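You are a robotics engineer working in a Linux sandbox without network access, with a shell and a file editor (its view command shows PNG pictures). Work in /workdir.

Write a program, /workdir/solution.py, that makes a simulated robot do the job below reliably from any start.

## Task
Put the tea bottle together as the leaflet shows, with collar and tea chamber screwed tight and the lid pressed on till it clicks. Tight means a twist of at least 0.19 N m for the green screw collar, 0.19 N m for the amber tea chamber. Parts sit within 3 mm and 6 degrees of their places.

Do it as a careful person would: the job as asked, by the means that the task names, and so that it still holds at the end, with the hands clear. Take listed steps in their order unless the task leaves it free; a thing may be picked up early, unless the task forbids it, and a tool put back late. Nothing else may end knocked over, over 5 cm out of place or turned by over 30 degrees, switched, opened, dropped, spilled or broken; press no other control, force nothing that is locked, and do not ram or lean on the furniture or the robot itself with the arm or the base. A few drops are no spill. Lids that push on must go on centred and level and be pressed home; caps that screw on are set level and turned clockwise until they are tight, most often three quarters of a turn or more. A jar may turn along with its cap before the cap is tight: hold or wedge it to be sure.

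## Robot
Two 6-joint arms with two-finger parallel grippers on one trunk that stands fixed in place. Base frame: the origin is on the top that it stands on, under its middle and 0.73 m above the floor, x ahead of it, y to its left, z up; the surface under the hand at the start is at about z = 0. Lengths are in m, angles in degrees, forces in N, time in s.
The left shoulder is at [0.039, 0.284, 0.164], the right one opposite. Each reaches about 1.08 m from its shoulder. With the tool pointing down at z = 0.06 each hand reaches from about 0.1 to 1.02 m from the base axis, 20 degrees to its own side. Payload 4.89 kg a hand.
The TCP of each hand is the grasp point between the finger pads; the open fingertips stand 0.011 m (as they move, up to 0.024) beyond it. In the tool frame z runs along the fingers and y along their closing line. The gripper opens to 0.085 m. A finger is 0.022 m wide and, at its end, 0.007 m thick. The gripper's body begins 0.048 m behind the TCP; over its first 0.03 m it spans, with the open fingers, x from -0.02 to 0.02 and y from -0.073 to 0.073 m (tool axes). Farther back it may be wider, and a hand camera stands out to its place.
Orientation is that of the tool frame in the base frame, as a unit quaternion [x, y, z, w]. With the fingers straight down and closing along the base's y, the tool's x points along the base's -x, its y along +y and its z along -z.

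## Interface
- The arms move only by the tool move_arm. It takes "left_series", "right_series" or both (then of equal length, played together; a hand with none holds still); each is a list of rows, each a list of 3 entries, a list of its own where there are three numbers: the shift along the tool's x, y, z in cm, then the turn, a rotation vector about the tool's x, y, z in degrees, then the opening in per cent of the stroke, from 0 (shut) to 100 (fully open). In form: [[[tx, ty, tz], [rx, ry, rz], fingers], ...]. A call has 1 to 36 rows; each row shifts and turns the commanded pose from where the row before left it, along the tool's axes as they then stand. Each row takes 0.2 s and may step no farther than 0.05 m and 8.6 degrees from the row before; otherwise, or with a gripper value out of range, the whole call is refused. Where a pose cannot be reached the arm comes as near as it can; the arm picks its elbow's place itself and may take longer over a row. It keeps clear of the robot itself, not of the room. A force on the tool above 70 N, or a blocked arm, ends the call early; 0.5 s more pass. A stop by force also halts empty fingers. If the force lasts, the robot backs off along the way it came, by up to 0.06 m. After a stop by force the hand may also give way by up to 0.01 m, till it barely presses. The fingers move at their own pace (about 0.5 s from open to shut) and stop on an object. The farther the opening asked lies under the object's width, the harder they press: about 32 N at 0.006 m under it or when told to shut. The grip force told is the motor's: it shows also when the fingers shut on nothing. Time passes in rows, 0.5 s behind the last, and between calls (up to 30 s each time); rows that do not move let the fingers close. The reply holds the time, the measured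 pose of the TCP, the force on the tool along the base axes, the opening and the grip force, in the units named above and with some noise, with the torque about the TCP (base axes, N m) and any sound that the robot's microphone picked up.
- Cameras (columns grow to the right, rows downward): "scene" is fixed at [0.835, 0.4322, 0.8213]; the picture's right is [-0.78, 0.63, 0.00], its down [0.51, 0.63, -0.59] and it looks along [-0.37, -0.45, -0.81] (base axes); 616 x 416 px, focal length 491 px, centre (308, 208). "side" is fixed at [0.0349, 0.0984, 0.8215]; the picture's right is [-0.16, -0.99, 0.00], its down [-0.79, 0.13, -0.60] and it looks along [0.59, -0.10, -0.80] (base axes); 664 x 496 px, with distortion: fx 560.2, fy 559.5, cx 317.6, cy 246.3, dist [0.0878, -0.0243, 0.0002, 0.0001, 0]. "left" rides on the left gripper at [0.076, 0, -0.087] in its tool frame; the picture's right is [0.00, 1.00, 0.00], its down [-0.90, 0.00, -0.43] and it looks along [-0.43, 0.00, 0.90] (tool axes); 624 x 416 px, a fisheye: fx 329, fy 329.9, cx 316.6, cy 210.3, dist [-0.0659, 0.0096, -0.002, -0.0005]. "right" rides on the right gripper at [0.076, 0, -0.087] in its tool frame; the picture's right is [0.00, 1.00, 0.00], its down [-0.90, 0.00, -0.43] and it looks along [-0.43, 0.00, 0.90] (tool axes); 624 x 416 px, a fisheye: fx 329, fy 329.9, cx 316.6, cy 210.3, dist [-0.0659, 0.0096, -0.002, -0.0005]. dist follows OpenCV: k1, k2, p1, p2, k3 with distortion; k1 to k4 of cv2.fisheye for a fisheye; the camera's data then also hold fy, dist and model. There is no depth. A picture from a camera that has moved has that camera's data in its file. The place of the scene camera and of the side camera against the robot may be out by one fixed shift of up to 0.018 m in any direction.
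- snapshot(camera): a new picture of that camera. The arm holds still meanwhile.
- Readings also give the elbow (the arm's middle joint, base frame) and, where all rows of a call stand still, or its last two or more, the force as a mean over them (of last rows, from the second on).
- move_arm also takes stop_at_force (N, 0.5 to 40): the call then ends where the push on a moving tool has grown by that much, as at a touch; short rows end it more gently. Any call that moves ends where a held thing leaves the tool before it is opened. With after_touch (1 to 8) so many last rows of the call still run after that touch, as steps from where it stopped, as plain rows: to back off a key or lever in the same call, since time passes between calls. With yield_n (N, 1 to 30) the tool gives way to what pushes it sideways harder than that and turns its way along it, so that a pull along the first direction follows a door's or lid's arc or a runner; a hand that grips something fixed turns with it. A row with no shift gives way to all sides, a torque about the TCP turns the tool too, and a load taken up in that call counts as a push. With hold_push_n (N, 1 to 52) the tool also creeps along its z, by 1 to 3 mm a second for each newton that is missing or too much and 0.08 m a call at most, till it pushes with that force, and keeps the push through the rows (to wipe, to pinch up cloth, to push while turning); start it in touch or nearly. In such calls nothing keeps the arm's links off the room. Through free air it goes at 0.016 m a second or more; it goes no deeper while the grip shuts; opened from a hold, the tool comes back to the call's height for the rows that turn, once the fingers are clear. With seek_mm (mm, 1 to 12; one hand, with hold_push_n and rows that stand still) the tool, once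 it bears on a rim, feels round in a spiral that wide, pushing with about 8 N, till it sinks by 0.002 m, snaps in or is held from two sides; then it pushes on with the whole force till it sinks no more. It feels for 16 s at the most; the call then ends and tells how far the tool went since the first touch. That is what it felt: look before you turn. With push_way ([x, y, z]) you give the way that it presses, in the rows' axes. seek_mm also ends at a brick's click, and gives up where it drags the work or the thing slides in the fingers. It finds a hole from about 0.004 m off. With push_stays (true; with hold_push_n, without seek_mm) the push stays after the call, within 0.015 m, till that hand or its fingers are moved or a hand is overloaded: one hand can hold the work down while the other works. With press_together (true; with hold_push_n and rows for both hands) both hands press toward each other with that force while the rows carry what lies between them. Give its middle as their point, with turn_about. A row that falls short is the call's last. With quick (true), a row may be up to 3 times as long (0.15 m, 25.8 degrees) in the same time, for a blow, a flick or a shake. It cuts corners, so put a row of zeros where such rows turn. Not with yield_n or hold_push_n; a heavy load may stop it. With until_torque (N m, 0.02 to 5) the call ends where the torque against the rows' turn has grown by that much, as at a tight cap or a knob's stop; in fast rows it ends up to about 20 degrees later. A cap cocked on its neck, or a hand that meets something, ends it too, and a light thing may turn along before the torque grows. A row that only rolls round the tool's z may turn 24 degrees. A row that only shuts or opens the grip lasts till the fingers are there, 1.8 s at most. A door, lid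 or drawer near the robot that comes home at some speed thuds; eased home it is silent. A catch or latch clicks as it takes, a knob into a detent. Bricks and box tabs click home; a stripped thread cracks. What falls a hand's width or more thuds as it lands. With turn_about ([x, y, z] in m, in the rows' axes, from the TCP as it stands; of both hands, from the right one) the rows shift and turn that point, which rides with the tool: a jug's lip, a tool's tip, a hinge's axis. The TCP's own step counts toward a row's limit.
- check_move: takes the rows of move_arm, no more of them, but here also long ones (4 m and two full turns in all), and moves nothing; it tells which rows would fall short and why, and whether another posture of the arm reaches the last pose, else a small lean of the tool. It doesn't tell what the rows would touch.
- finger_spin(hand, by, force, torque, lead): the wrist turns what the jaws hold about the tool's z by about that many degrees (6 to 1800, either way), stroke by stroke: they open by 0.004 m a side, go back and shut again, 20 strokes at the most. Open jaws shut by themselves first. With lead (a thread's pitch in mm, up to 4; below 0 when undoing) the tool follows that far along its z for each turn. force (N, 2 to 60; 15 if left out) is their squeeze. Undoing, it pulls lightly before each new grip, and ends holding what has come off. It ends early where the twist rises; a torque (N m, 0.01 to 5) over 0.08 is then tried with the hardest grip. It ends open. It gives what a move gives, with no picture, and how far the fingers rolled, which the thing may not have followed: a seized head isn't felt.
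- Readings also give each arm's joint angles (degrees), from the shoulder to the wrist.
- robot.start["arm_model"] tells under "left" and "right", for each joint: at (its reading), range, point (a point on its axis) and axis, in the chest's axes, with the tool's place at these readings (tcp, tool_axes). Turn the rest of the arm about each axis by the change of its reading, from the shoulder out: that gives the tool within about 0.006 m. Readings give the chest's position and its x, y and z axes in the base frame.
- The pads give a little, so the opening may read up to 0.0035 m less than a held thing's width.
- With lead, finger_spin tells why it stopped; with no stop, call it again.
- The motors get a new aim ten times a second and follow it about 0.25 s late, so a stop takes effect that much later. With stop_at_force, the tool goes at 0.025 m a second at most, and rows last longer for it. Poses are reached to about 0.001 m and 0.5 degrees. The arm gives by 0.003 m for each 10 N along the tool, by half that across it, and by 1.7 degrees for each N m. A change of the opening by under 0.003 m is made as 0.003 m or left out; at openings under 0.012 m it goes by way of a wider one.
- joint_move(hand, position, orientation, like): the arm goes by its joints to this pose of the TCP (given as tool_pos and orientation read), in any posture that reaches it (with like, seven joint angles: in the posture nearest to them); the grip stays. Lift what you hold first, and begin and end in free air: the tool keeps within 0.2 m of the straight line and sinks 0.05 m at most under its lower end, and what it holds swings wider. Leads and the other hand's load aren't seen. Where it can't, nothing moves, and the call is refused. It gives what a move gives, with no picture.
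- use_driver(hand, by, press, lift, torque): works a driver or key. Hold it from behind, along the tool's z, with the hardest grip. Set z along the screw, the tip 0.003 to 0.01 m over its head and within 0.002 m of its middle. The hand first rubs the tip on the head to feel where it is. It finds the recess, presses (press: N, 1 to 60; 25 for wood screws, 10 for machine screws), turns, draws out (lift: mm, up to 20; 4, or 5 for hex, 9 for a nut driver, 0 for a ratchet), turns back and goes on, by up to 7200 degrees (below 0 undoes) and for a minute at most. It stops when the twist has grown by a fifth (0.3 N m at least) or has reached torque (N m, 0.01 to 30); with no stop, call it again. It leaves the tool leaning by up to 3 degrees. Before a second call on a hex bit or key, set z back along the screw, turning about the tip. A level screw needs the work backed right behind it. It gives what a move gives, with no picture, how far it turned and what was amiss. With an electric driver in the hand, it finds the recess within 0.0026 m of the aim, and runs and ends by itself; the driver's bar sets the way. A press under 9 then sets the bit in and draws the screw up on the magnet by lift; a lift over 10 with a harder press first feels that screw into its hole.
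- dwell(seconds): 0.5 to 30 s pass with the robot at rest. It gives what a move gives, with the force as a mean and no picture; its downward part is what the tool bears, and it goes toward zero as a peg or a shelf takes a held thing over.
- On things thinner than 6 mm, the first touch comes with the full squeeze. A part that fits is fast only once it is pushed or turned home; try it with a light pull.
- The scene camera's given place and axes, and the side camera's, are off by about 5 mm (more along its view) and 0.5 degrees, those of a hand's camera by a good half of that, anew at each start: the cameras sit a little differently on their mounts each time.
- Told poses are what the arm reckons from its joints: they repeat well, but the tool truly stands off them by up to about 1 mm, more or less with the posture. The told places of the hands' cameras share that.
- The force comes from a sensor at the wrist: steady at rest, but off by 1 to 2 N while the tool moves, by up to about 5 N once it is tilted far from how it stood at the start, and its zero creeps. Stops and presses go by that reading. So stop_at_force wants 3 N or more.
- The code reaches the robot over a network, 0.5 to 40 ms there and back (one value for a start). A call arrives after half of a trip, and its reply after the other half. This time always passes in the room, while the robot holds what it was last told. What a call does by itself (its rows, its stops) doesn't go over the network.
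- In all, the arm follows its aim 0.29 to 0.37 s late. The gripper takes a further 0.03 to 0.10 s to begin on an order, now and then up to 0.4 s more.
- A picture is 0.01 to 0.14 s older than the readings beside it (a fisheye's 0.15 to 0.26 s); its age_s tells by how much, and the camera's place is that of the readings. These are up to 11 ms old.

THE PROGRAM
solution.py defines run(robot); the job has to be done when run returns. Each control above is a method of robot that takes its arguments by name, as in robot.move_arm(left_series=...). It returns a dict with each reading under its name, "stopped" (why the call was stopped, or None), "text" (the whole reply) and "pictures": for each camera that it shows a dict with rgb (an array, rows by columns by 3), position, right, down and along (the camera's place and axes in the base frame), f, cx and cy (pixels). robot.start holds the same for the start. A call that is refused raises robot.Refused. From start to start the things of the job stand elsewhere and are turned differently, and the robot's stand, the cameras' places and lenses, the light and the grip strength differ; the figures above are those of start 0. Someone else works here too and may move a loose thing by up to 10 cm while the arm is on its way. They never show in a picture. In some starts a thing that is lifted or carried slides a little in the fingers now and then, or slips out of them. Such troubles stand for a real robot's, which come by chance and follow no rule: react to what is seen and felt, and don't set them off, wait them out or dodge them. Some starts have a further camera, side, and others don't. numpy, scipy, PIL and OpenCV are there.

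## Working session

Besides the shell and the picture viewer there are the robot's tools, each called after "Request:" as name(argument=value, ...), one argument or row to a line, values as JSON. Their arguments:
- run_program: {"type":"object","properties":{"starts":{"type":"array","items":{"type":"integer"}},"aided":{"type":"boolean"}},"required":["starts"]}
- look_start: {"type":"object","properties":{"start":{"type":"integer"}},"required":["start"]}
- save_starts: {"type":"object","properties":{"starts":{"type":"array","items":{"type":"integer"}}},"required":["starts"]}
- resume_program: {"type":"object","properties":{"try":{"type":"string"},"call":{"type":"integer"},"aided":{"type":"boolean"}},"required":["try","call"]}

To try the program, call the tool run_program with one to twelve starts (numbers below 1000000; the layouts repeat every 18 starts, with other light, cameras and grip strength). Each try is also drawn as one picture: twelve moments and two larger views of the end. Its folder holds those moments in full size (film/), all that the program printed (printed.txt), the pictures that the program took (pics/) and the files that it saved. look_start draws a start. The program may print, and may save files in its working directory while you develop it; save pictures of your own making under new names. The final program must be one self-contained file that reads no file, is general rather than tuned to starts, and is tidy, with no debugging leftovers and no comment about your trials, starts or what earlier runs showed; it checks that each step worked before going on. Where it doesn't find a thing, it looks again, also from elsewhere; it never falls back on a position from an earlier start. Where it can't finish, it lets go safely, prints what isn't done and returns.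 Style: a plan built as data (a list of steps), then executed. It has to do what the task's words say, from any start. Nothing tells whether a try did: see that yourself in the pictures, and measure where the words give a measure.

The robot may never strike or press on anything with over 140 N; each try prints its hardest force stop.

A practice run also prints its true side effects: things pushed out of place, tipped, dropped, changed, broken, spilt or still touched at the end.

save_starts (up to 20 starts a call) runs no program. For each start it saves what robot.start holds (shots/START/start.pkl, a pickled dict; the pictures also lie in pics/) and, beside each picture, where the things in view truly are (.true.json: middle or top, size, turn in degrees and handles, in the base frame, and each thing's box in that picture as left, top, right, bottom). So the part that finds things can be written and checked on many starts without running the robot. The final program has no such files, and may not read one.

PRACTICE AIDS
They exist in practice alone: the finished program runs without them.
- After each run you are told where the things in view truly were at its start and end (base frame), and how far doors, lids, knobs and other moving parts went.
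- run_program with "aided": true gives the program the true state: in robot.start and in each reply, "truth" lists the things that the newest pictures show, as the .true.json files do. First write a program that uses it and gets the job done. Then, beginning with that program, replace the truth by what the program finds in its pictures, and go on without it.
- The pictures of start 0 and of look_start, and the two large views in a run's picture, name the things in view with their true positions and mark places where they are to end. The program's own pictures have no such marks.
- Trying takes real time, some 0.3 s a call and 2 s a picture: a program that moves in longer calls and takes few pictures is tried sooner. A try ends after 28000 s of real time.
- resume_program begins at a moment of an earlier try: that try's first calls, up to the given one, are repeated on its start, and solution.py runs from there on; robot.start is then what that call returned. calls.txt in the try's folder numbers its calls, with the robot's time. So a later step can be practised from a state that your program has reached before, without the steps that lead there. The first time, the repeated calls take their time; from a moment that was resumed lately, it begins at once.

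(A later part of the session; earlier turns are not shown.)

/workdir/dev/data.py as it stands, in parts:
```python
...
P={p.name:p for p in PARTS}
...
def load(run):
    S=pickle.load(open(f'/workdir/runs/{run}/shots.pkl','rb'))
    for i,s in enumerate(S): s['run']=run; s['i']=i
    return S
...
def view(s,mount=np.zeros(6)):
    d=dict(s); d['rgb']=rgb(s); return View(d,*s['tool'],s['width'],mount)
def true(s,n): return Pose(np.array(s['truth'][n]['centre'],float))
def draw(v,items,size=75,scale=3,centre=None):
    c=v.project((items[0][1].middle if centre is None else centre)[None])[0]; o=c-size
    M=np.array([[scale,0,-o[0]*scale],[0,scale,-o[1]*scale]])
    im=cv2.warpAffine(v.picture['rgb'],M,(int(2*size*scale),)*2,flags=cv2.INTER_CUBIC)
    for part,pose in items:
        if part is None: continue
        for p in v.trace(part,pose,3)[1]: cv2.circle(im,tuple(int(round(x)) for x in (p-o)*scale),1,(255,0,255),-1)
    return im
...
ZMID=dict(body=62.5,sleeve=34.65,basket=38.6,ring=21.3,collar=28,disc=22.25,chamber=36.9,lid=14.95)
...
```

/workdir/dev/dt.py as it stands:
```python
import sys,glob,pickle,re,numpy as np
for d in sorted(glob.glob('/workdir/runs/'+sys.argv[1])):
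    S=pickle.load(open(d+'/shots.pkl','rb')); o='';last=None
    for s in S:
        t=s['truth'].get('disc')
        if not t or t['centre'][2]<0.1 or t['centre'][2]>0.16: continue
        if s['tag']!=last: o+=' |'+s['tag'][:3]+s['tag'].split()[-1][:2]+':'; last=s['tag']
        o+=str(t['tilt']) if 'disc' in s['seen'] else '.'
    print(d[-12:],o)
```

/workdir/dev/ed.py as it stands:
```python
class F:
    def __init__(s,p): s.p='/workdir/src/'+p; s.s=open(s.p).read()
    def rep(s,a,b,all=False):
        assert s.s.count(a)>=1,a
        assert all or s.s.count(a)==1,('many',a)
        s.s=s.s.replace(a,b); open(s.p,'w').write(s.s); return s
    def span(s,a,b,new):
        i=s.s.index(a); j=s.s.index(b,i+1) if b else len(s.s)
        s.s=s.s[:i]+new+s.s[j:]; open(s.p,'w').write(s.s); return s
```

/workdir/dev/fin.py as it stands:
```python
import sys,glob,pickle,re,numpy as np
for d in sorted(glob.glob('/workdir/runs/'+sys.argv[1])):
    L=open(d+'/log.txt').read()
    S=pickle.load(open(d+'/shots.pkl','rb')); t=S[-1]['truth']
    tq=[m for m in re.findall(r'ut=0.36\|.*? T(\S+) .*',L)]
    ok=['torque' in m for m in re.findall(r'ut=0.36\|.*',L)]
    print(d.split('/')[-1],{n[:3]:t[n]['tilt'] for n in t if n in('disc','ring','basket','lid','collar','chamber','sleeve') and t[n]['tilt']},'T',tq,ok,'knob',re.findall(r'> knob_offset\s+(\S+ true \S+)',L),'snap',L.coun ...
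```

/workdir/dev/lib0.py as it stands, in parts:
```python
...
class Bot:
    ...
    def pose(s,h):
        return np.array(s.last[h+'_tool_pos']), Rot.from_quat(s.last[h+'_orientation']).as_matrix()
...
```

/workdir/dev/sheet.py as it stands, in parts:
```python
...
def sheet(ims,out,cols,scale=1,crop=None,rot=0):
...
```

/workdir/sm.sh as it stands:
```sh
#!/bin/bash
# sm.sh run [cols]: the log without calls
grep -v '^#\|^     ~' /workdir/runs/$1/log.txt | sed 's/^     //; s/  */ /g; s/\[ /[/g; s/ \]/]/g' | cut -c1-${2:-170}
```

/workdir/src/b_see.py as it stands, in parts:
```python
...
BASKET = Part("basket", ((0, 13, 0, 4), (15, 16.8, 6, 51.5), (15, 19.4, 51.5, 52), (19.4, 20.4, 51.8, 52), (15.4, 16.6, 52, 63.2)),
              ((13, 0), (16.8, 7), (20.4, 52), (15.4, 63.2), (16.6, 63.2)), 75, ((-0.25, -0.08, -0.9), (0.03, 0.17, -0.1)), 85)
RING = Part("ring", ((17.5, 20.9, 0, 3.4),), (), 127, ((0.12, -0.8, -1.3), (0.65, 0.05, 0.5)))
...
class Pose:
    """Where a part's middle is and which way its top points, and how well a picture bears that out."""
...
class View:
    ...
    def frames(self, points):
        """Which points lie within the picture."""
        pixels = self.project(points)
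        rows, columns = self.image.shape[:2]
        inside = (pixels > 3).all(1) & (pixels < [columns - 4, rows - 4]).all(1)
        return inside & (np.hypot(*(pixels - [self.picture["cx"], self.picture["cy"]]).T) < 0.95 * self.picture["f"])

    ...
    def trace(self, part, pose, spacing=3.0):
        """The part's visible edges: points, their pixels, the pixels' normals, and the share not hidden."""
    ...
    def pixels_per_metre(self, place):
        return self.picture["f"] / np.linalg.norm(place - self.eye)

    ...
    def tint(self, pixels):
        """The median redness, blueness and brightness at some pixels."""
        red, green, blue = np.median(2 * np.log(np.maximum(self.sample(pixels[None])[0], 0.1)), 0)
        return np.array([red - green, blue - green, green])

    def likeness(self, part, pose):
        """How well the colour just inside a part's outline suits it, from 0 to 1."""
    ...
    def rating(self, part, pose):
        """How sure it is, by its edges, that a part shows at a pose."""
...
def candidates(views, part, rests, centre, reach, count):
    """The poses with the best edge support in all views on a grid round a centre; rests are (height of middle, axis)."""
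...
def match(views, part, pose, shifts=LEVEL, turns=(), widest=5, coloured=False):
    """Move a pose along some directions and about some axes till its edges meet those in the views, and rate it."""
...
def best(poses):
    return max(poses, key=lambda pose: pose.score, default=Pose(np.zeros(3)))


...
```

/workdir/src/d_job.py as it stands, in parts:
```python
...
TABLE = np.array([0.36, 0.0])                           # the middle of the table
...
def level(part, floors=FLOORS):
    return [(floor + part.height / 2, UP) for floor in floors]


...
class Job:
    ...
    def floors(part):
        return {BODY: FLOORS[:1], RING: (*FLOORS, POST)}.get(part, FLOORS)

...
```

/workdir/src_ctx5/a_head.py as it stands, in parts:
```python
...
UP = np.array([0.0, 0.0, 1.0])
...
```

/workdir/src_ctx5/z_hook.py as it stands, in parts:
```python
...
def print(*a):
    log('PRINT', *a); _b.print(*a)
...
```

```bash
cd /workdir; cp -r src src_ctx7a; python3 dev/fin.py '036*'; python3 dev/dt.py '036*'; ./sm.sh 036_start403 | sed -n '/put collar/,$p' | head -70
```

```text
036_start400 {'dis': 7} T ['-0.03', '-0.02'] [True, True] knob ['2.3 true 6', '2.2 true 6', '2.0 true 6', '2.1 true 6', '1.9 true 5'] snap 1 ['cpu 24'] 16
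036_start401 {'dis': 2} T ['-0.06', '-0.02'] [True, True] knob ['2.6 true 7', '2.4 true 7', '0.3 true 2'] snap 1 ['cpu 23'] 15
036_start402 {'dis': 3} T ['-0.02', '-0.03'] [True, True] knob ['1.6 true 5', '0.8 true 3'] snap 1 ['cpu 23'] 15
036_start403 {} T [] [] knob [] snap 0 ['cpu 272'] 13
036_start404 {'dis': 4} T ['-0.04', '-0.08'] [True, True] knob ['2.9 true 8', '1.4 true 4', '1.4 true 4'] snap 1 ['cpu 21'] 15
036_start405 {'dis': 2} T ['-0.01', '-0.03'] [True, True] knob ['0.4 true 2'] snap 1 ['cpu 81'] 17
036_start406 {} T ['-0.02', '-0.03'] [True, True] knob ['0.2 true 0'] snap 1 ['cpu 60'] 17
036_start407 {'dis': 1} T ['-0.03', '-0.03'] [True, True] knob ['0.2 true 1'] snap 1 ['cpu 35'] 15
036_start408 {} T ['-0.05', '-0.03'] [True, True] knob ['0.1 true 0'] snap 1 ['cpu 22'] 15
036_start409 {} T ['-0.02', '-0.02'] [True, True] knob ['0.0 true 0'] snap 1 ['cpu 44'] 16
036_start410 {'dis': 1} T ['-0.01', '-0.04'] [True, True] knob ['0.2 true 1'] snap 1 ['cpu 36'] 17
036_start411 {'dis': 2} T ['-0.03', '-0.04'] [True, True] knob ['0.3 true 2'] snap 1 ['cpu 21'] 15
036_start400  |insdi:6644 |appch:444 |linli:44 |insch:44 |scrch:4445 |insch:66 |strdi:66665 |appli:55 |linli:55 |insli:6677
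036_start401  |insdi:22 |appch:22 |linli:22 |insch:22 |scrch:2567 |insch:77 |strdi:772 |appli:22 |linli:22 |insli:2222
036_start402  |insdi:33 |appch:33 |linli:333 |insch:33 |scrch:3444 |insch:55 |strdi:53 |appli:33 |linli:33 |insli:3333
036_start403 
036_start404  |insdi:44 |appch:44 |linli:44 |insch:55 |scrch:5678 |insch:88 |strdi:844 |appli:44 |linli:44 |insli:4444
036_start405  |insdi:33 |appch:33 |linli:33 |insch:22 |scrch:2222 |insch:22 |strdi:2 |appli:22 |seali:22222222 |linli:22 |insli:2222
036_start406  |insdi:00 |appch:00 |linli:00 |insch:00 |scrch:0000 |insch:00 |strdi:0 |appli:00 |linli:00 |insli:0000
036_start407  |insdi:00 |appch:00 |linli:00 |insch:22 |scrch:2000 |insch:11 |strdi:1 |appli:11 |linli:11 |insli:1111
036_start408  |insdi:00 |appch:00 |linli:00 |insch:00 |scrch:0000 |insch:00 |strdi:0 |appli:00 |linli:00 |insli:0000
036_start409  |insdi:00 |appch:00 |linli:00 |insch:00 |scrch:0000 |insch:00 |strdi:0 |appli:00 |seali:00000000 |linli:00 |insli:0000
036_start410  |insdi:00 |appch:00 |linli:00 |insch:00 |scrch:0011 |insch:11 |strdi:1 |appli:11 |linli:11 |insli:1111
036_start411  |insdi:33 |appch:33 |linli:33 |insch:33 |scrch:3332 |insch:22 |strdi:2 |appli:22 |linli:22 |insli:2222
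===== put collar
-- approach collar
> choose collar right h225 p0 room 15.0 at [144. -159. 38.]
> spot collar [143.7 -158. 28.] tilt 0.0 sc 0.54 ERR [-1.3 -0. 0.] ttilt 0
> spot collar [143.7 -158. 28.] tilt 0.0 sc 0.54 ERR [-1.3 0. 0.] ttilt 0
-- take collar
-- line_up 
> measure_load collar [214.7 90.5 179.2] tilt 0.2 sc 0.54 ERR [-1.3 0.5 0.2] ttilt 0
> spot_bottle 1.0 [184. 39.8 62.5] tilt 0.0 sc 0.56 ERR [-0. -0.2 -0.5] ttilt 0
> measure_load collar [215.4 90.6 179.1] tilt 0.3 sc 0.53 ERR [-0.6 0.6 0.1] ttilt 0
> spot_bottle 1.4 [182.9 39. 62.5] tilt 0.0 sc 0.56 ERR [-1.1 -1. -0.5] ttilt 0
> measure_load collar [214.5 90.9 178.8] tilt 0.3 sc 0.52 ERR [-0.5 -0.1 0.8] ttilt 0
> spot_bottle 1.4 [183.8 40.1 62.5] tilt 0.0 sc 0.57 ERR [-0.2 0.1 -0.5] ttilt 0
> measure_load collar [214.5 90.6 179.7] tilt 0.2 sc 0.53 ERR [-0.5 0.6 0.7] ttilt 0
> spot_bottle 1.4 [182.7 39.2 62.5] tilt 0.0 sc 0.55 ERR [-1.3 -0.8 -0.5] ttilt 0
> measure_load collar [214.5 90.6 179.2] tilt 0.3 sc 0.53 ERR [-0.5 0.6 0.2] ttilt 0
> spot_bottle 1.2 [183.7 40. 62.5] tilt 0.0 sc 0.56 ERR [-0.3 -0. -0.5] ttilt 0
> measure_load collar [214.6 91.7 178.9] tilt 0.3 sc 0.53 ERR [-0.4 0.7 -0.1] ttilt 0
> spot_bottle 1.1 [182.8 39.3 62.5] tilt 0.0 sc 0.58 ERR [-1.2 -0.7 -0.5] ttilt 0
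PRINT set the collar on the body: the collar doesn't line up with the bottle
-- let_go 
-- set_down 
> choose collar right h285 p-0 room 15.0 at [231. 162. 38.]
===== put collar
-- approach collar
-- search collar
> search collar [151.9 -292. 47.5] tilt 97.4 sc 0.45 ERR [-80.1 -454. 19.5] ttilt 0
-- stand_up collar
> choose collar right h89 p-40 room 15.0 at [152. -289. 59.]
-- take collar
PRINT set the collar on the body: the fingers missed the collar
-- let_go 
===== put collar
-- approach collar
-- search collar
> search collar [130.5 -292. 43.3] tilt 97.9 sc 0.43 ERR [-101.5 -454. 15.3] ttilt 0
-- stand_up collar
> choose collar right h269 p55 room 15.0 at [131. -286. 52.]
-- take collar
PRINT set the collar on the body: the fingers missed the collar
-- let_go 
===== put collar
-- approach collar
-- search collar
PRINT set the collar on the body: the right hand was stopped on its way
-- let_go 
===== put collar
-- approach collar
-- search collar
PRINT set the collar on the body: the right hand was stopped on its way
-- let_go 
===== put collar
-- approach collar
-- search collar
> search collar [232. 162.2 28.5] tilt 4.9 sc 0.46 ERR [-0. 0.2 0.5] ttilt 0
> choose collar left h77 p5 room 15.0 at [232. 161. 39.]
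> spot collar [231.9 161.1 28.] tilt 0.0 sc 0.51 ERR [-0.1 -0.9 0.] ttilt 0
> choose collar left h150 p0 room 15.0 at [232. 161. 38.]
> spot collar [232.7 161.4 28.] tilt 0.0 sc 0.48 ERR [0.7 -0.6 0.] ttilt 0
> spot collar [232.6 161.2 28.] tilt 0.0 sc 0.48 ERR [0.6 -0.8 0.] ttilt 0
-- take collar
-- line_up 
> measure_load collar [219.4 -8.3 178.9] tilt 0.3 sc 0.46 ERR [0.4 -1.3 0.9] ttilt 0
> spot_bottle 2.5 [184.6 37.7 62.5] tilt 0.0 sc 0.47 ERR [0.6 -2.3 -0.5] ttilt 0
> measure_load collar [221.4 -9.3 179.5] tilt 0.2 sc 0.45 ERR [0.4 -1.3 0.5] ttilt 0
> spot_bottle 1.5 [185.7 36.6 62.5] tilt 0.0 sc 0.43 ERR [1.7 -3.4 -0.5] ttilt 0
> measure_load collar [222.5 -11.6 179.5] tilt 0.4 sc 0.45 ERR [0.5 -0.6 0.5] ttilt 0
> spot_bottle 1.3 [184.8 37.6 62.5] tilt 0.0 sc 0.50 ERR [0.8 -2.4 -0.5] ttilt 0
> measure_load collar [220.9 -9.7 178.6] tilt 0.2 sc 0.43 ERR [0.9 -0.7 0.6] ttilt 0
> spot_bottle 1.5 [185.6 36.4 62.5] tilt 0.0 sc 0.43 ERR [1.6 -3.6 -0.5] ttilt 0
```

```bash
cd /workdir; grep -n 'stopped on its way' -B6 runs/036_start403/log.txt | cut -c1-260 | head -24; echo; grep -n 'stopped on its way' -B14 runs/036_start405/log.txt | cut -c1-260; ./sm.sh 036_start406 | sed -n '/put collar/,/screw/p' | grep 'spot_bottle\|PRINT' | head -20; ./sm.sh 036_start410 | sed -n '/put ring/,/ease_down/p' | head -50
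```

```text
423-#386 snap right [73] search collar
424-#387 t623 R n19 | 130.7 -291.4 249.6 h209 l0.1 F[0.0,0.0,0.5] T-0.01 c85.0 w85.2 g0.0 right hand out of reach,approached as far as the arm can: row 7 (row 7: the arm would meet the robot's body; short by 0.0 m and 7.0 degrees)
425-#389 snap right [74] search collar
426-#390 t636 R n5 | 130.4 -291.4 330.0 h209 l0.1 F[-0.3,-0.7,-0.2] T-0.01 c85.0 w85.2 g0.0 
427-#391 t638 R n36 | 124.9 -301.8 330.3 h184 l0.2 F[0.0,0.6,0.5] T0.00 c85.0 w85.2 g0.0 right hand out of reach,approached as far as the arm can: row 5 (row 5: the arm can't take that pose from this posture; short by 0.005 m and 6.0 degrees)
428-#392 t639 R n15 | 123.5 -300.9 330.0 h180 l0.4 F[-0.1,-0.1,0.6] T0.01 c85.0 w85.2 g0.1 stops so far: 1 r3: the arm was blocked (arm near the robot's body)
429:PRINT set the collar on the body: the right hand was stopped on its way
430--- let_go 
431-#393 t640 R n1 | 123.5 -300.8 369.9 h180 l0.5 F[-0.3,-0.2,0.1] T-0.02 c85.0 w85.2 g0.1 stops so far: 1
432-===== put collar
433--- approach collar
434--- search collar
435-#394 t641 R n19 | 124.6 -300.1 369.5 h169 l0.5 F[-0.1,-1.1,0.9] T0.00 c85.0 w85.2 g0.1 stops so far: 2 r5: the arm was blocked (arm near the robot's body)
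436:PRINT set the collar on the body: the right hand was stopped on its way

111-#92 t146 L n1 | 207.7 -8.4 169.4 h74 l0.2 F[0.0,-0.2,0.3] T0.00 c85.0 w85.3 g0.2 
112-#94 snap left [18] inspect sleeve
113-#95 t151 L n16 | 183.6 -25.9 170.1 h174 l0.4 F[0.4,-0.2,0.1] T0.00 c85.0 w85.3 g0.1 
114-#97 snap left [19] inspect sleeve
115-     > spot_bottle  0.5 [202.6 -27.2  62.5] tilt 0.0 sc 0.37 ERR [-0.4  0.8 -0.5] ttilt 0
116-     > inspect sleeve [202.5 -27.   37.8] tilt 0.4 sc 0.44 ERR [ 0.5 -0.  -0.2] ttilt 0 | 0.3 0.2
117-===== put basket
118--- approach basket
119-#98 t154 L n6 | 182.8 -25.6 329.7 h174 l0.4 F[0.2,0.3,0.0] T-0.01 c85.0 w85.3 g0.1 
120-#99 t158 L n13 | 469.9 290.4 350.1 h180 l0.2 F[-0.6,-0.4,-0.2] T0.00 c85.0 w85.3 g0.0 
121-     > choose basket right h195 p0 room 15.0 at [ 486. -180.   85.]
122-#101 t159 R n5 | 485.6 -179.9 350.2 h195 l0.1 F[-0.2,-0.3,0.5] T0.01 c55.0 w55.1 g0.0 
123-#102 t162 R n8 | 485.4 -180.1 155.7 h195 l0.3 F[-0.5,0.1,0.1] T0.02 c55.0 w55.1 g0.1 stops so far: 1,the hardest at 70 N r8: the force on the tool passed its limit at 70 N (the readings are from after the stop)
124-     ~ leaflet [0.492,-0.093,0.133] tilt 0 yaw -71.0
125:PRINT hang the basket in the body: the right hand was stopped on its way
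> spot_bottle 1.2 [484.7 -52.2 62.5] tilt 0.0 sc 0.53 ERR [0.7 -0.2 -0.5] ttilt 0
> spot_bottle 1.3 [483.7 -51.2 62.5] tilt 0.0 sc 0.48 ERR [-0.3 0.8 -0.5] ttilt 0
> spot_bottle 1.5 [484.6 -52.4 62.5] tilt 0.0 sc 0.55 ERR [0.6 -0.4 -0.5] ttilt 0
> spot_bottle 1.3 [483.6 -51.6 62.5] tilt 0.0 sc 0.50 ERR [-0.4 0.4 -0.5] ttilt 0
> spot_bottle 1.3 [484.8 -52.1 62.5] tilt 0.0 sc 0.55 ERR [0.8 -0.1 -0.5] ttilt 0
> spot_bottle 1.4 [483.5 -51.5 62.5] tilt 0.0 sc 0.51 ERR [-0.5 0.5 -0.5] ttilt 0
PRINT set the collar on the body: the collar doesn't line up with the bottle
> spot_bottle 1.3 [484.5 -52.2 62.5] tilt 0.0 sc 0.56 ERR [0.5 -0.2 -0.5] ttilt 0
> spot_bottle 1.3 [483.3 -51.6 62.5] tilt 0.0 sc 0.51 ERR [-0.7 0.4 -0.5] ttilt 0
> spot_bottle 1.4 [484.6 -52.2 62.5] tilt 0.0 sc 0.54 ERR [0.6 -0.2 -0.5] ttilt 0
> spot_bottle 1.4 [483.6 -51.3 62.5] tilt 0.0 sc 0.51 ERR [-0.4 0.7 -0.5] ttilt 0
> spot_bottle 1.3 [484.7 -52. 62.5] tilt 0.0 sc 0.54 ERR [0.7 0. -0.5] ttilt 0
> spot_bottle 1.2 [483.6 -51.3 62.5] tilt 0.0 sc 0.51 ERR [-0.4 0.7 -0.5] ttilt 0
PRINT set the collar on the body: the collar doesn't line up with the bottle
> spot_bottle 1.5 [484.8 -52.3 62.5] tilt 0.0 sc 0.55 ERR [0.8 -0.3 -0.5] ttilt 0
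> spot_bottle 0.6 [484.7 -51.7 62.5] tilt 0.0 sc 0.53 ERR [0.7 0.3 -0.5] ttilt 0
> spot_bottle 1.8 [483. -50.9 62.5] tilt 0.0 sc 0.49 ERR [0. 0.1 -0.5] ttilt 0
===== put ring
-- approach ring
> choose ring right h195 p0 room 15.0 at [577. -157. 37.]
> spot ring [577.9 -154.7 21.3] tilt 0.0 sc 0.64 ERR [0.9 0.3 0.3] ttilt 0
> spot ring [577.8 -154.8 21.3] tilt 0.0 sc 0.65 ERR [0.8 0.2 0.3] ttilt 0
-- take ring
-- coax_ring 
-- line_up 
PRINT lay the ring on the basket: the ring doesn't show in the fingers
-- let_go 
-- set_down 
> choose ring right h225 p1 room 15.0 at [480. -149. 25.]
===== put ring
-- approach ring
-- search ring
> search ring [577.4 -154.3 21.8] tilt 2.9 sc 0.66 ERR [0.4 -0.3 0.8] ttilt 0
> choose ring right h165 p0 room 15.0 at [577. -154. 37.]
> spot ring [577.7 -154.5 21.3] tilt 0.0 sc 0.66 ERR [0.7 -0.5 0.3] ttilt 0
> spot ring [578. -154.5 21.3] tilt 0.0 sc 0.66 ERR [1. -0.5 0.3] ttilt 0
-- take ring
-- coax_ring 
-- line_up 
> measure_load ring [544.6 40. 165.9] tilt 3.0 sc 0.68 ERR [1.6 -0. -0.1] ttilt 2
> spot_bottle 0.1 [492.5 8.3 62.5] tilt 0.0 sc 0.50 ERR [0.5 0.3 -0.5] ttilt 0
> measure_load ring [543.1 40.3 165.7] tilt 3.0 sc 0.66 ERR [1.1 0.3 -0.3] ttilt 2
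> spot_bottle 0.1 [492.5 8.4 62.5] tilt 0.0 sc 0.50 ERR [0.5 0.4 -0.5] ttilt 0
> measure_load ring [543.6 39.2 166.9] tilt 3.0 sc 0.68 ERR [1.6 0.2 -0.1] ttilt 2
> spot_bottle 0.1 [492.6 8.3 62.5] tilt 0.0 sc 0.50 ERR [0.6 0.3 -0.5] ttilt 0
> measure_load ring [543.5 40.8 166.] tilt 3.0 sc 0.69 ERR [1.5 0.8 -0.] ttilt 2
> spot_bottle 0.3 [492.4 8.6 62.5] tilt 0.0 sc 0.51 ERR [0.4 0.6 -0.5] ttilt 0
> measure_load ring [543.2 40.1 166.9] tilt 3.0 sc 0.68 ERR [1.2 0.1 0.9] ttilt 2
> spot_bottle 0.5 [492.8 8.5 62.5] tilt 0.0 sc 0.50 ERR [0.8 0.5 -0.5] ttilt 0
> measure_load ring [543.6 40.6 165.9] tilt 3.0 sc 0.68 ERR [1.6 0.6 0.9] ttilt 2
> spot_bottle 0.4 [492.5 8.2 62.5] tilt 0.0 sc 0.51 ERR [0.5 0.2 -0.5] ttilt 0
PRINT lay the ring on the basket: the ring doesn't line up with the bottle
-- let_go 
-- set_down 
> choose ring right h225 p0 room 15.0 at [478. -150. 25.]
===== put ring
-- approach ring
-- search ring
> search ring [478.8 -149.5 8.2] tilt 1.4 sc 0.66 ERR [0.8 0.5 -0.8] ttilt 0
> choose ring right h225 p0 room 15.0 at [479. -149. 32.]
> spot ring [479.3 -149.5 8.7] tilt 0.0 sc 0.65 ERR [1.3 0.5 -0.3] ttilt 0
> spot ring [479.2 -149.6 8.7] tilt 0.0 sc 0.63 ERR [1.2 0.4 -0.3] ttilt 0
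-- take ring
-- line_up 
> measure_load ring [543.1 40.2 161.] tilt 0.3 sc 0.55 ERR [2.1 0.2 0.] ttilt 0
> spot_bottle 0.1 [492.6 8.2 62.5] tilt 0.0 sc 0.49 ERR [0.6 0.2 -0.5] ttilt 0
> measure_load ring [543.4 39.6 160.1] tilt 0.4 sc 0.56 ERR [1.4 0.6 0.1] ttilt 0
```

```bash
cd /workdir; ./sm.sh 036_start405 | head -14; cat dev/data.py; cat dev/sh.py | head -40; cat dev/fallen.py | head -40
```

```text
===== survey 
> survey 
 lid [225.8 -225.5 15.] tilt 0.0 sc 0.59 ERR [1.8 -0.5 -0.] ttilt 0
 sleeve [234.4 237.3 34.6] tilt 0.0 sc 0.58 ERR [0.4 4.3 0.6] ttilt 0
 collar [124. -151.6 28.] tilt 0.0 sc 0.56 ERR [1. 0.4 0.] ttilt 0
 disc [126.4 -227.8 21.9] tilt 0.0 sc 0.51 ERR [2.4 0.2 -0.1] ttilt 0
 ring [140.4 154.1 21.3] tilt 0.0 sc 0.50 ERR [-0.6 4.1 0.3] ttilt 0
 chamber [224. -149.2 36.9] tilt 0.0 sc 0.43 ERR [2. -0.2 -0.1] ttilt 0
 body [203.7 -26.2 62.5] tilt 0.0 sc 0.38 ERR [0.7 1.8 -0.5] ttilt 0
 basket [485.7 -180.3 38.6] tilt 0.0 sc 0.32 ERR [245.7 -337.3 0.6] ttilt 0
===== calibrate left
> spot_bottle 2.9 [206.4 -27.1 62.5] tilt 0.0 sc 0.32 ERR [3.4 0.9 -0.5] ttilt 0
> calibrate left [-0.5 4.4 0.4 1.4 2.9 -2.5] body [202.6 -27.5 62.5] tilt 0.0 sc 0.00 ERR [-0.4 0.5 -0.5] ttilt 0
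===== calibrate right
import os; os.environ["OMP_NUM_THREADS"]="1"; os.environ["OPENBLAS_NUM_THREADS"]="1"
import sys,pickle,glob,os,numpy as np,cv2
sys.path.insert(0,'/workdir/dev')
from sheet import sheet
np.set_printoptions(precision=2,suppress=True,linewidth=200)
exec(''.join(open('/workdir/src/'+f).read() for f in ('a_head.py','b_see.py','c_hand.py','d_job.py')))
P={p.name:p for p in PARTS}
XY=np.eye(3)[:2]; XYZ=np.eye(3)
def load(run):
    S=pickle.load(open(f'/workdir/runs/{run}/shots.pkl','rb'))
    for i,s in enumerate(S): s['run']=run; s['i']=i
    return S
def rgb(s): return cv2.imdecode(s['png'],1)
def view(s,mount=np.zeros(6)):
    d=dict(s); d['rgb']=rgb(s); return View(d,*s['tool'],s['width'],mount)
def true(s,n): return Pose(np.array(s['truth'][n]['centre'],float))
def draw(v,items,size=75,scale=3,centre=None):
    c=v.project((items[0][1].middle if centre is None else centre)[None])[0]; o=c-size
    M=np.array([[scale,0,-o[0]*scale],[0,scale,-o[1]*scale]])
    im=cv2.warpAffine(v.picture['rgb'],M,(int(2*size*scale),)*2,flags=cv2.INTER_CUBIC)
    for part,pose in items:
        if part is None: continue
        for p in v.trace(part,pose,3)[1]: cv2.circle(im,tuple(int(round(x)) for x in (p-o)*scale),1,(255,0,255),-1)
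    return im
RUNS=['016_start3']+['018_start%d'%k for k in range(100,108)]
ZMID=dict(body=62.5,sleeve=34.65,basket=38.6,ring=21.3,collar=28,disc=22.25,chamber=36.9,lid=14.95)
MOUNTS=pickle.load(open("mounts.pkl","rb"))
def unmoved(S,s,n):
    t0=next(x['truth'][n] for x in S if n in x['truth'])
    return n in s['truth'] and s['truth'][n]['centre']==t0['centre'] and s['truth'][n]['tilt']==0
def gather(S,hand):
    sight=[];poses={}
    for s in S:
        if s['cam']!=hand or not (s['tag']=='calib' or s['tag'].startswith('pick') or s['tag']=='place sleeve'): continue
        v=view(s); v.s=s
        for n,part in P.items():
            if not unmoved(S,s,n): continue
            if n=='body' and not unmoved(S,s,'sleeve') and s['tag']!='place sleeve': continue
            p=true(s,n); p.middle[2]=ZMID[n]/1000
            if np.linalg.norm(p.middle-v.eye)>0.42 or v.trace(part,p)[3]<0.8: continue
            poses.setdefault(part,p); sight.append((v,part))
    return sight,poses
def mounts(run):
    st=pickle.load(open(f'/workdir/runs/{run}/states.pkl','rb'))[-1]
    return dict(left=np.array(st['mounts'][0]),right=np.array(st['mounts'][1]))
def views(run,tag):
    M=mounts(run); out=[]
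    for s in load(run):
        if s['tag']==tag: v=view(s,M[s['cam']]); v.s=s; out.append(v)
    return out
from ev import *
CC,R=pickle.load(open('ev.pkl','rb')); ims=[]
for c,(ps,_) in zip(CC,R):
    if str(c['i']) not in sys.argv[1:]: continue
    part=P[c['n']]; ps=[Pose(*p) for p in ps]; vs=V(c,'far'); g=Pose(*c['gt'])
    nr=best(p for p in ps if err(c,p)[0]<15); fr=best(p for p in ps if err(c,p)[0]>=15)
    print(c['i'],'gt far score %.2f'%match(vs,part,g,ANYWAY,g.frame().T[:2],3,True).score,[round(v.rating(part,g),2) for v in vs],'near',err(c,nr),nr.score)
    for p in (nr if nr.score else g,fr):
        for v in vs:
            im=cv2.resize(draw(v,[(part,p)],int(45*v.pixels_per_metre(p.middle)/1000),4),(200,200),interpolation=cv2.INTER_AREA); cv2.putText(im,'%d %.2f'%(c['i'],v.rating(part,p)),(3,14),0,.45,(255,0,255)); ims.append(im)
sheet(ims,'../v/a.png',6)
from data import *
def cases(pat='035*'):
    out=[]
    for d in sorted(glob.glob('/workdir/runs/'+pat)):
        run=d.split('/')[-1]; S=load(run); M=mounts(run); cur=None
        for s in S:
            k=s['tag'].split()
            if k[0] not in('far','mid','near'): cur=None; continue
            if cur is None or (k[0]=='far' and (cur['mid'] or cur['n']!=k[1])): cur=dict(run=run,n=k[1],far=[],mid=[],near=[],M=M); out.append(cur)
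            cur[k[0]].append(s); cur['truth']=s['truth']
    for i,c in enumerate(out): c['t']=c['truth'][c['n']]; c['c']=np.array(c['t']['centre']); c['i']=i
    return [c for c in out if len(c['mid'])==3]
def V(c,k):
    vs=[view(s,c['M'][s['cam']]) for s in c[k]]
    for v in vs: v.screens=[(BODY,Pose(np.array(c['truth']['body']['centre'])))]
    return vs
if __name__=='__main__':
    C=cases(); pickle.dump(C,open('fallen.pkl','wb'))
    for n in P: print(n,[c['t']['tilt'] for c in C if c['n']==n])
    for k,names in enumerate((('ring','basket','disc','lid'),('sleeve','collar','chamber'))):
        ims=[]
        for n in names:
            for c in C:
                if c['n']!=n or c['t']['tilt']<5: continue
                v=V(c,'mid')[1]; im=draw(v,[(None,None)],55,1.4,c['c']); cv2.putText(im,'%d t%d'%(c['i'],c['t']['tilt']),(3,14),0,.45,(255,0,255)); ims.append(im)
        sheet(ims,'../v/%s.png'%'ab'[k],9)
```

```bash
cd /workdir/dev; cat > t1.py <<'EOF'
from data import *
S=load('036_start405'); vs=[view(s) for s in S if s['tag'].startswith('survey')]
print(len(vs))
g=true(S[5],'basket'); print(g.middle)
ims=[]
for v in vs:
    for p in (g,Pose(np.array([.4857,-.1803,.0386]))):
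        if v.frames(p.middle[None])[0]:
            m=match([v],BASKET,p,widest=8); print(m.middle*1000,'%.2f like %.2f share %.2f'%(m.score,v.likeness(BASKET,m),v.trace(BASKET,m)[3]))
            ims.append(draw(v,[(BASKET,m)],50,2.5))
sheet(ims,'../v/a.png',4)
EOF
python3 t1.py
```

```text
4
[0.24 0.16 0.04]
[239.96 161.47  38.  ] 0.43 like 0.41 share 1.00
[ 478.55 -172.26   38.6 ] 0.15 like 0.00 share 0.37
[240.33 161.45  38.  ] 0.52 like 0.52 share 1.00
[ 482.99 -182.     38.6 ] 0.15 like 0.00 share 1.00
[242.41 163.67  38.  ] 0.49 like 0.00 share 1.00
[ 484.22 -183.88   38.6 ] 0.34 like 0.42 share 1.00
[240.24 157.53  38.  ] 0.35 like 1.00 share 0.61
[ 485.57 -180.37   38.6 ] 0.41 like 1.00 share 1.00
```

View /workdir/v/a.png

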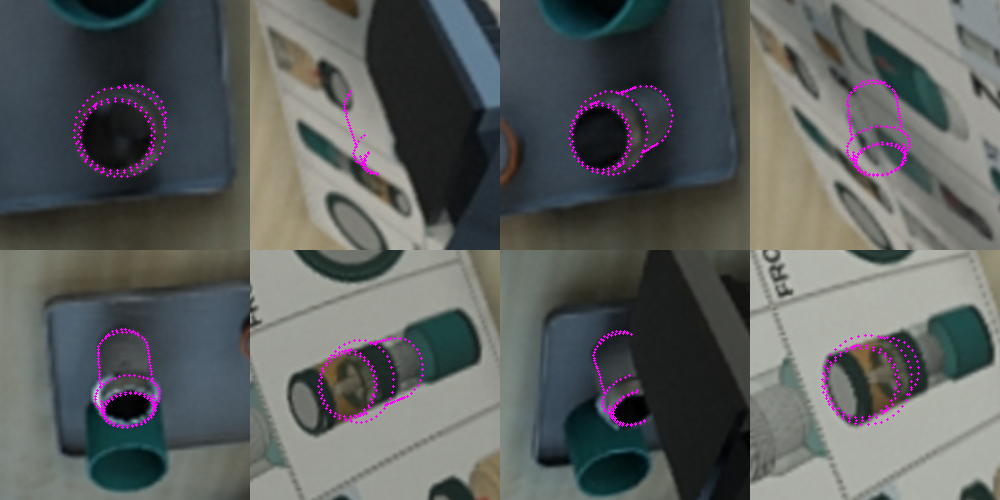

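```bash
cd /workdir/dev; cat > sv0.py <<'EOF'
from data import *
out=[]
seen=set()
for d in sorted(glob.glob('/workdir/runs/0[23]*'))[::-1]:
    run=d.split('/')[-1]; st=run.split('start')[-1]
    if st in seen or not os.path.exists(d+'/shots.pkl'): continue
    S=load(run); V=[s for s in S if s['tag'].startswith('survey')][:4]
    if len(V)<4 or not all(n in S[min(len(S)-1,8)]['truth'] for n in P): continue
    seen.add(st)
    tr={n:np.array(next(s['truth'][n]['centre'] for s in S if n in s['truth'])) for n in P}
    out.append(dict(run=run,V=V,tr=tr))
pickle.dump(out,open('survey.pkl','wb')); print(len(out),sorted(seen))
EOF
python3 sv0.py; cat > sv1.py <<'EOF'
from data import *
D=pickle.load(open('survey.pkl','rb'))
def colour(v,part,pose):
    pixels=v.trace(part,pose)[1]
    hull = cv2.convexHull(pixels.astype(np.float32))[:, 0]
    inward = pixels.mean(0) - hull
    inward *= 0.0017 * v.pixels_per_metre(pose.middle) / np.linalg.norm(inward, axis=1, keepdims=True)
    return v.tint(hull + inward) - v.tint(hull - 3 * inward) * [0, 0, 1]
R={n:[] for n in P}
for c in D:
    for v in map(view,c['V']):
        for n,part in P.items():
            p=Pose(np.append(c['tr'][n][:2],ZMID[n]/1000))
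            if v.trace(part,p)[3]<0.6: continue
            m=best(match([v],part,q) for q in candidates([v],part,[(p.middle[2],UP)],p.xy,0,1))
            if np.linalg.norm(m.xy-p.xy)>0.012: R[n].append([0,np.nan,np.nan,np.nan,np.nan]); continue
            R[n].append([m.score,v.likeness(part,m),*colour(v,part,m)])
for n in P:
    a=np.array(R[n]); print(n,len(a),'miss',(a[:,0]==0).sum(),P[n].colour); a=a[a[:,0]>0.3]
    for k,t in enumerate(('score','like','red','blue','bri')): print('   ',t,np.percentile(a[:,k],[0,3,15,50,85,97,100]))
EOF
python3 sv1.py
```

```text
44 ['0', '1', '2', '200', '201', '202', '203', '204', '205', '206', '207', '208', '209', '210', '211', '3', '300', '301', '302', '303', '304', '305', '306', '307', '308', '309', '310', '311', '4', '400', '401', '402', '403', '404', '405', '406', '407', '408', '409', '410', '411', '5', '7', '8']
body 148 miss 0 ((-0.45, -0.15, -0.8), (-0.05, 0.05, -0.15))
    score [0.3  0.33 0.36 0.43 0.47 0.5  0.55]
    like [0.69 0.81 1.   1.   1.   1.   1.  ]
    red [-0.49 -0.33 -0.29 -0.19 -0.13 -0.04 -0.  ]
    blue [-0.15 -0.13 -0.08 -0.02  0.02  0.08  0.1 ]
    bri [-0.65 -0.62 -0.56 -0.44 -0.32 -0.25 -0.21]
sleeve 175 miss 61 ((-1.6, -0.12, -0.9), (-0.6, 0.2, 0.6))
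    score [0.43 0.44 0.51 0.58 0.65 0.68 0.71]
    like [0.   0.   0.06 1.   1.   1.   1.  ]
    red [-1.01 -0.93 -0.85 -0.76 -0.47 -0.3  -0.17]
    blue [-0.04 -0.01  0.04  0.09  0.11  0.15  0.16]
    bri [-0.78 -0.61 -0.46  0.18  0.32  0.46  0.54]
basket 158 miss 2 ((-0.25, -0.08, -0.9), (0.03, 0.17, -0.1))
    score [0.35 0.38 0.43 0.5  0.56 0.61 0.65]
    like [0.   0.   0.01 1.   1.   1.   1.  ]
    red [-0.37 -0.3  -0.21 -0.15 -0.1  -0.06 -0.04]
    blue [-0.05 -0.01  0.02  0.07  0.12  0.15  0.16]
    bri [-0.83 -0.64 -0.48 -0.21  0.23  0.44  0.67]
ring 129 miss 8 ((0.12, -0.8, -1.3), (0.65, 0.05, 0.5))
    score [0.3  0.41 0.48 0.56 0.63 0.66 0.69]
    like [0.05 0.13 0.92 1.   1.   1.   1.  ]
    red [-0.02  0.01  0.1   0.28  0.34  0.4   0.43]
    blue [-0.35 -0.3  -0.24 -0.14  0.01  0.07  0.12]
    bri [-0.38 -0.33 -0.25 -0.13 -0.05  0.02  0.08]
collar 131 miss 0 ((-0.55, -0.22, -1.3), (-0.1, 0.05, -0.33))
    score [0.42 0.46 0.52 0.57 0.61 0.66 0.71]
    like [0.83 1.   1.   1.   1.   1.   1.  ]
    red [-0.41 -0.38 -0.32 -0.24 -0.17 -0.14 -0.1 ]
    blue [-0.19 -0.16 -0.11 -0.05 -0.01  0.04  0.06]
    bri [-1.16 -0.98 -0.89 -0.72 -0.58 -0.46 -0.27]
disc 132 miss 30 ((-0.2, -0.05, -0.6), (0.0, 0.14, -0.12))
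    score [0.39 0.42 0.47 0.52 0.56 0.6  0.62]
    like [0.88 0.99 1.   1.   1.   1.   1.  ]
    red [-0.21 -0.19 -0.14 -0.1  -0.05 -0.02 -0.01]
    blue [-0.05 -0.04 -0.01  0.04  0.07  0.11  0.15]
    bri [-0.5  -0.45 -0.4  -0.32 -0.26 -0.11 -0.07]
chamber 154 miss 11 ((0.08, -0.55, -0.6), (0.33, -0.18, 0.15))
    score [0.32 0.35 0.39 0.46 0.5  0.52 0.54]
    like [0.11 0.8  1.   1.   1.   1.   1.  ]
    red [-0.03  0.04  0.1   0.15  0.2   0.24  0.26]
    blue [-0.46 -0.44 -0.38 -0.32 -0.25 -0.2  -0.14]
    bri [-0.51 -0.44 -0.36 -0.3  -0.16 -0.06  0.03]
lid 176 miss 53 ((-0.6, -0.17, -1.1), (-0.15, 0.07, -0.4))
    score [0.35 0.37 0.46 0.61 0.65 0.67 0.69]
    like [0.  0.  0.7 1.  1.  1.  1. ]
    red [-0.48 -0.43 -0.35 -0.28 -0.13  0.    0.09]
    blue [-0.35 -0.28 -0.13 -0.04  0.01  0.06  0.08]
    bri [-0.8  -0.74 -0.64 -0.56 -0.44 -0.33 -0.12]
```

```bash
cd /workdir/dev; python3 - <<'EOF'
from ed import F
F('b_see.py').rep("75, ((-0.25, -0.08, -0.9), (0.03, 0.17, -0.1)), 85)","75, ((-0.32, -0.05, -0.9), (-0.02, 0.17, 0.6)), 85)")
EOF
cat > sv2.py <<'EOF'
from data import *
from multiprocessing import Pool
D=pickle.load(open('survey.pkl','rb'))
def f(c):
    views=[view(s) for s in c['V']]; out={}
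    for n,part in P.items():
        rests=level(part,Job.floors(part)[-1:]); L=[]
        for v in views:
            for cand in candidates([v],part,rests,TABLE,0.4,7):
                pose=match([v],part,cand,coloured=True)
                if pose.score>0.2:
                    ms=[match([o],part,pose,coloured=True) if o is not v else pose for o in views]
                    L.append((pose.xy,[m.score for m in ms],[o.trace(part,pose)[3] for o in views],[m.xy for m in ms],[o.rating(part,m) for o,m in zip(views,ms)]))
        out[n]=L
    return out
if __name__=='__main__':
    pickle.dump(Pool(2).map(f,D),open('sv2.pkl','wb'))
EOF
time python3 sv2.py; cat > sv3.py <<'EOF'
from data import *
D=pickle.load(open('survey.pkl','rb')); R=pickle.load(open('sv2.pkl','rb'))
def second(s,sh,xy,r): return np.sort(s)[-2]
def meanvis(s,sh,xy,r):
    s=np.array(s); w=np.array(sh)>0.6
    return s[w].sum()/max(w.sum(),2)
def mix(s,sh,xy,r):
    s=np.array(s); r=np.array(r); w=np.array(sh)>0.6
    return (second(s,sh,xy,r)+r[w].sum()/max(w.sum(),2))/2
def mix2(s,sh,xy,r):
    return (second(s,sh,xy,r)+meanvis(s,sh,xy,r))/2
for fn in (second,meanvis,mix,mix2):
    print(fn.__name__)
    for n in P:
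        T=[];Fa=[];Fo=[]
        for c,r in zip(D,R):
            t=[0];fa=[0];fo=[0]
            for xy,*a in r[n]:
                d={m:np.linalg.norm(xy-c['tr'][m][:2]) for m in P}
                (t if d[n]<0.015 else fo if min(d.values())<0.04 else fa).append(fn(*a))
            T.append(max(t));Fa.append(max(fa));Fo.append(max(fo))
        T,Fa,Fo=map(np.array,(T,Fa,Fo)); print('  %-8s'%n,'true',np.sort(T)[:4],'false',np.sort(Fa)[-3:],'margin',np.sort(T-Fa)[:3],'other',np.sort(T-Fo)[:3])
EOF
python3 sv3.py
```

```text
second
  body     true [0.35 0.36 0.36 0.37] false [0.23 0.23 0.34] margin [0.04 0.18 0.22] other [0.04 0.08 0.11]
  sleeve   true [0.42 0.44 0.45 0.46] false [0. 0. 0.] margin [0.42 0.44 0.45] other [0.29 0.42 0.44]
  basket   true [0.39 0.42 0.44 0.44] false [0.41 0.41 0.41] margin [0.03 0.07 0.11] other [0.06 0.08 0.09]
  ring     true [0.44 0.48 0.48 0.49] false [0.04 0.05 0.11] margin [0.41 0.44 0.48] other [0.19 0.24 0.25]
  collar   true [0.45 0.48 0.5  0.52] false [0.25 0.28 0.33] margin [0.25 0.27 0.27] other [0.01 0.08 0.09]
  disc     true [0.43 0.45 0.45 0.46] false [0.31 0.32 0.34] margin [0.18 0.19 0.2 ] other [0.14 0.18 0.18]
  chamber  true [0.31 0.39 0.39 0.41] false [0.07 0.1  0.16] margin [0.31 0.31 0.39] other [0.25 0.27 0.29]
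  lid      true [0.35 0.41 0.43 0.5 ] false [0.18 0.19 0.23] margin [0.24 0.35 0.38] other [0.05 0.09 0.15]
meanvis
  body     true [0.29 0.33 0.34 0.34] false [0.27 0.28 0.3 ] margin [0.11 0.14 0.14] other [0.12 0.13 0.15]
  sleeve   true [0.17 0.18 0.19 0.19] false [0.18 0.19 0.2 ] margin [-0.02  0.    0.01] other [0.15 0.17 0.18]
  basket   true [0.38 0.4  0.42 0.43] false [0.36 0.36 0.38] margin [0.04 0.07 0.1 ] other [0.08 0.13 0.14]
  ring     true [0.35 0.39 0.4  0.41] false [0.2  0.27 0.28] margin [0.21 0.26 0.26] other [0.13 0.17 0.19]
  collar   true [0.47 0.5  0.51 0.52] false [0.15 0.17 0.19] margin [0.36 0.38 0.39] other [0.22 0.27 0.28]
  disc     true [0.35 0.41 0.43 0.44] false [0.24 0.24 0.27] margin [0.18 0.25 0.25] other [0.18 0.19 0.19]
  chamber  true [0.23 0.31 0.38 0.39] false [0.1  0.14 0.16] margin [0.23 0.31 0.31] other [0.22 0.23 0.25]
  lid      true [0.28 0.3  0.3  0.31] false [0.13 0.14 0.16] margin [0.15 0.2  0.22] other [-0.02 -0.01 -0.  ]
mix
  body     true [0.35 0.35 0.36 0.36] false [0.26 0.26 0.28] margin [0.11 0.16 0.19] other [0.06 0.09 0.1 ]
  sleeve   true [0.45 0.47 0.48 0.49] false [0.12 0.12 0.12] margin [0.34 0.37 0.39] other [0.3  0.43 0.45]
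  basket   true [0.4  0.4  0.43 0.44] false [0.37 0.38 0.38] margin [0.06 0.07 0.08] other [0.09 0.1  0.13]
  ring     true [0.45 0.48 0.49 0.49] false [0.16 0.17 0.18] margin [0.33 0.35 0.35] other [0.22 0.24 0.27]
  collar   true [0.46 0.5  0.5  0.52] false [0.24 0.24 0.3 ] margin [0.26 0.28 0.3 ] other [0.12 0.13 0.14]
  disc     true [0.42 0.43 0.44 0.46] false [0.29 0.29 0.31] margin [0.21 0.21 0.23] other [0.12 0.17 0.19]
  chamber  true [0.33 0.38 0.4  0.41] false [0.11 0.14 0.18] margin [0.29 0.33 0.34] other [0.22 0.25 0.27]
  lid      true [0.39 0.45 0.45 0.5 ] false [0.2  0.23 0.24] margin [0.22 0.34 0.35] other [0.03 0.07 0.11]
mix2
  body     true [0.35 0.35 0.35 0.35] false [0.25 0.25 0.28] margin [0.1  0.16 0.19] other [0.09 0.11 0.12]
  sleeve   true [0.3  0.31 0.31 0.32] false [0.09 0.09 0.1 ] margin [0.2  0.22 0.23] other [0.22 0.3  0.31]
  basket   true [0.4  0.4  0.43 0.44] false [0.37 0.38 0.38] margin [0.06 0.08 0.08] other [0.11 0.13 0.14]
  ring     true [0.42 0.43 0.46 0.47] false [0.12 0.15 0.15] margin [0.37 0.39 0.39] other [0.19 0.21 0.24]
  collar   true [0.46 0.5  0.5  0.52] false [0.19 0.21 0.22] margin [0.32 0.34 0.34] other [0.15 0.17 0.18]
  disc     true [0.4  0.43 0.44 0.46] false [0.27 0.27 0.28] margin [0.22 0.23 0.26] other [0.17 0.19 0.2 ]
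  chamber  true [0.27 0.37 0.38 0.39] false [0.08 0.13 0.15] margin [0.27 0.32 0.35] other [0.24 0.27 0.27]
  lid      true [0.35 0.35 0.37 0.44] false [0.15 0.15 0.18] margin [0.2  0.31 0.33] other [0.06 0.06 0.09]
real	4m38.478s
user	8m20.036s
sys	0m0.342s
```

```bash
cd /workdir/dev; cat > sv4.py <<'EOF'
from data import *
D=pickle.load(open('survey.pkl','rb')); R=pickle.load(open('sv2.pkl','rb'))
def mix(s,sh,xy,r):
    s=np.array(s); r=np.array(r); w=np.array(sh)>0.6
    return (np.sort(s)[-2]+r[w].sum()/max(w.sum(),2))/2
for n in ('basket','body','disc'):
    o=[];nt=[]
    for c,r in zip(D,R):
        nt.append(min(np.linalg.norm(c['tr'][n][:2]-c['tr'][m][:2]) for m in P if m!=n))
        for xy,*a in r[n]:
            d=min(np.linalg.norm(xy-c['tr'][m][:2]) for m in P)
            if d>0.04: o.append((round(mix(*a),2),round(d,2),c['run'][-3:]))
    print(n,'true nearest',np.percentile(nt,[0,50,100]),[(float(a),float(b),c) for a,b,c in sorted(set(o))[::-1][:14]])
EOF
python3 sv4.py
```

```text
basket true nearest [0.08 0.08 0.08] [(0.38, 0.22, '309'), (0.38, 0.21, 'rt5'), (0.38, 0.21, '309'), (0.37, 0.22, '309'), (0.37, 0.21, 'rt5'), (0.37, 0.21, 'rt3'), (0.37, 0.21, '401'), (0.37, 0.21, '203'), (0.36, 0.22, 'rt3'), (0.36, 0.22, '309'), (0.36, 0.21, 'rt5'), (0.36, 0.21, '203'), (0.36, 0.21, '201'), (0.36, 0.2, '301')]
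body true nearest [0.11 0.14 0.16] [(0.28, 0.35, 'rt3'), (0.26, 0.43, '211'), (0.26, 0.39, '409'), (0.25, 0.33, '208'), (0.24, 0.42, '211'), (0.23, 0.36, '201'), (0.22, 0.37, '309'), (0.22, 0.37, '211'), (0.22, 0.36, '309'), (0.22, 0.22, 'rt5'), (0.22, 0.19, '409'), (0.21, 0.41, 'rt3'), (0.21, 0.41, '201'), (0.21, 0.38, '309')]
disc true nearest [0.08 0.08 0.08] [(0.31, 0.23, '201'), (0.3, 0.23, '201'), (0.29, 0.29, 'rt2'), (0.29, 0.23, 'rt3'), (0.29, 0.23, '309'), (0.27, 0.2, '400'), (0.26, 0.44, '207'), (0.26, 0.38, 'rt2'), (0.26, 0.04, '208'), (0.25, 0.54, 'rt2'), (0.25, 0.51, '207'), (0.25, 0.32, '304'), (0.25, 0.28, '200'), (0.25, 0.23, 'rt7')]
```

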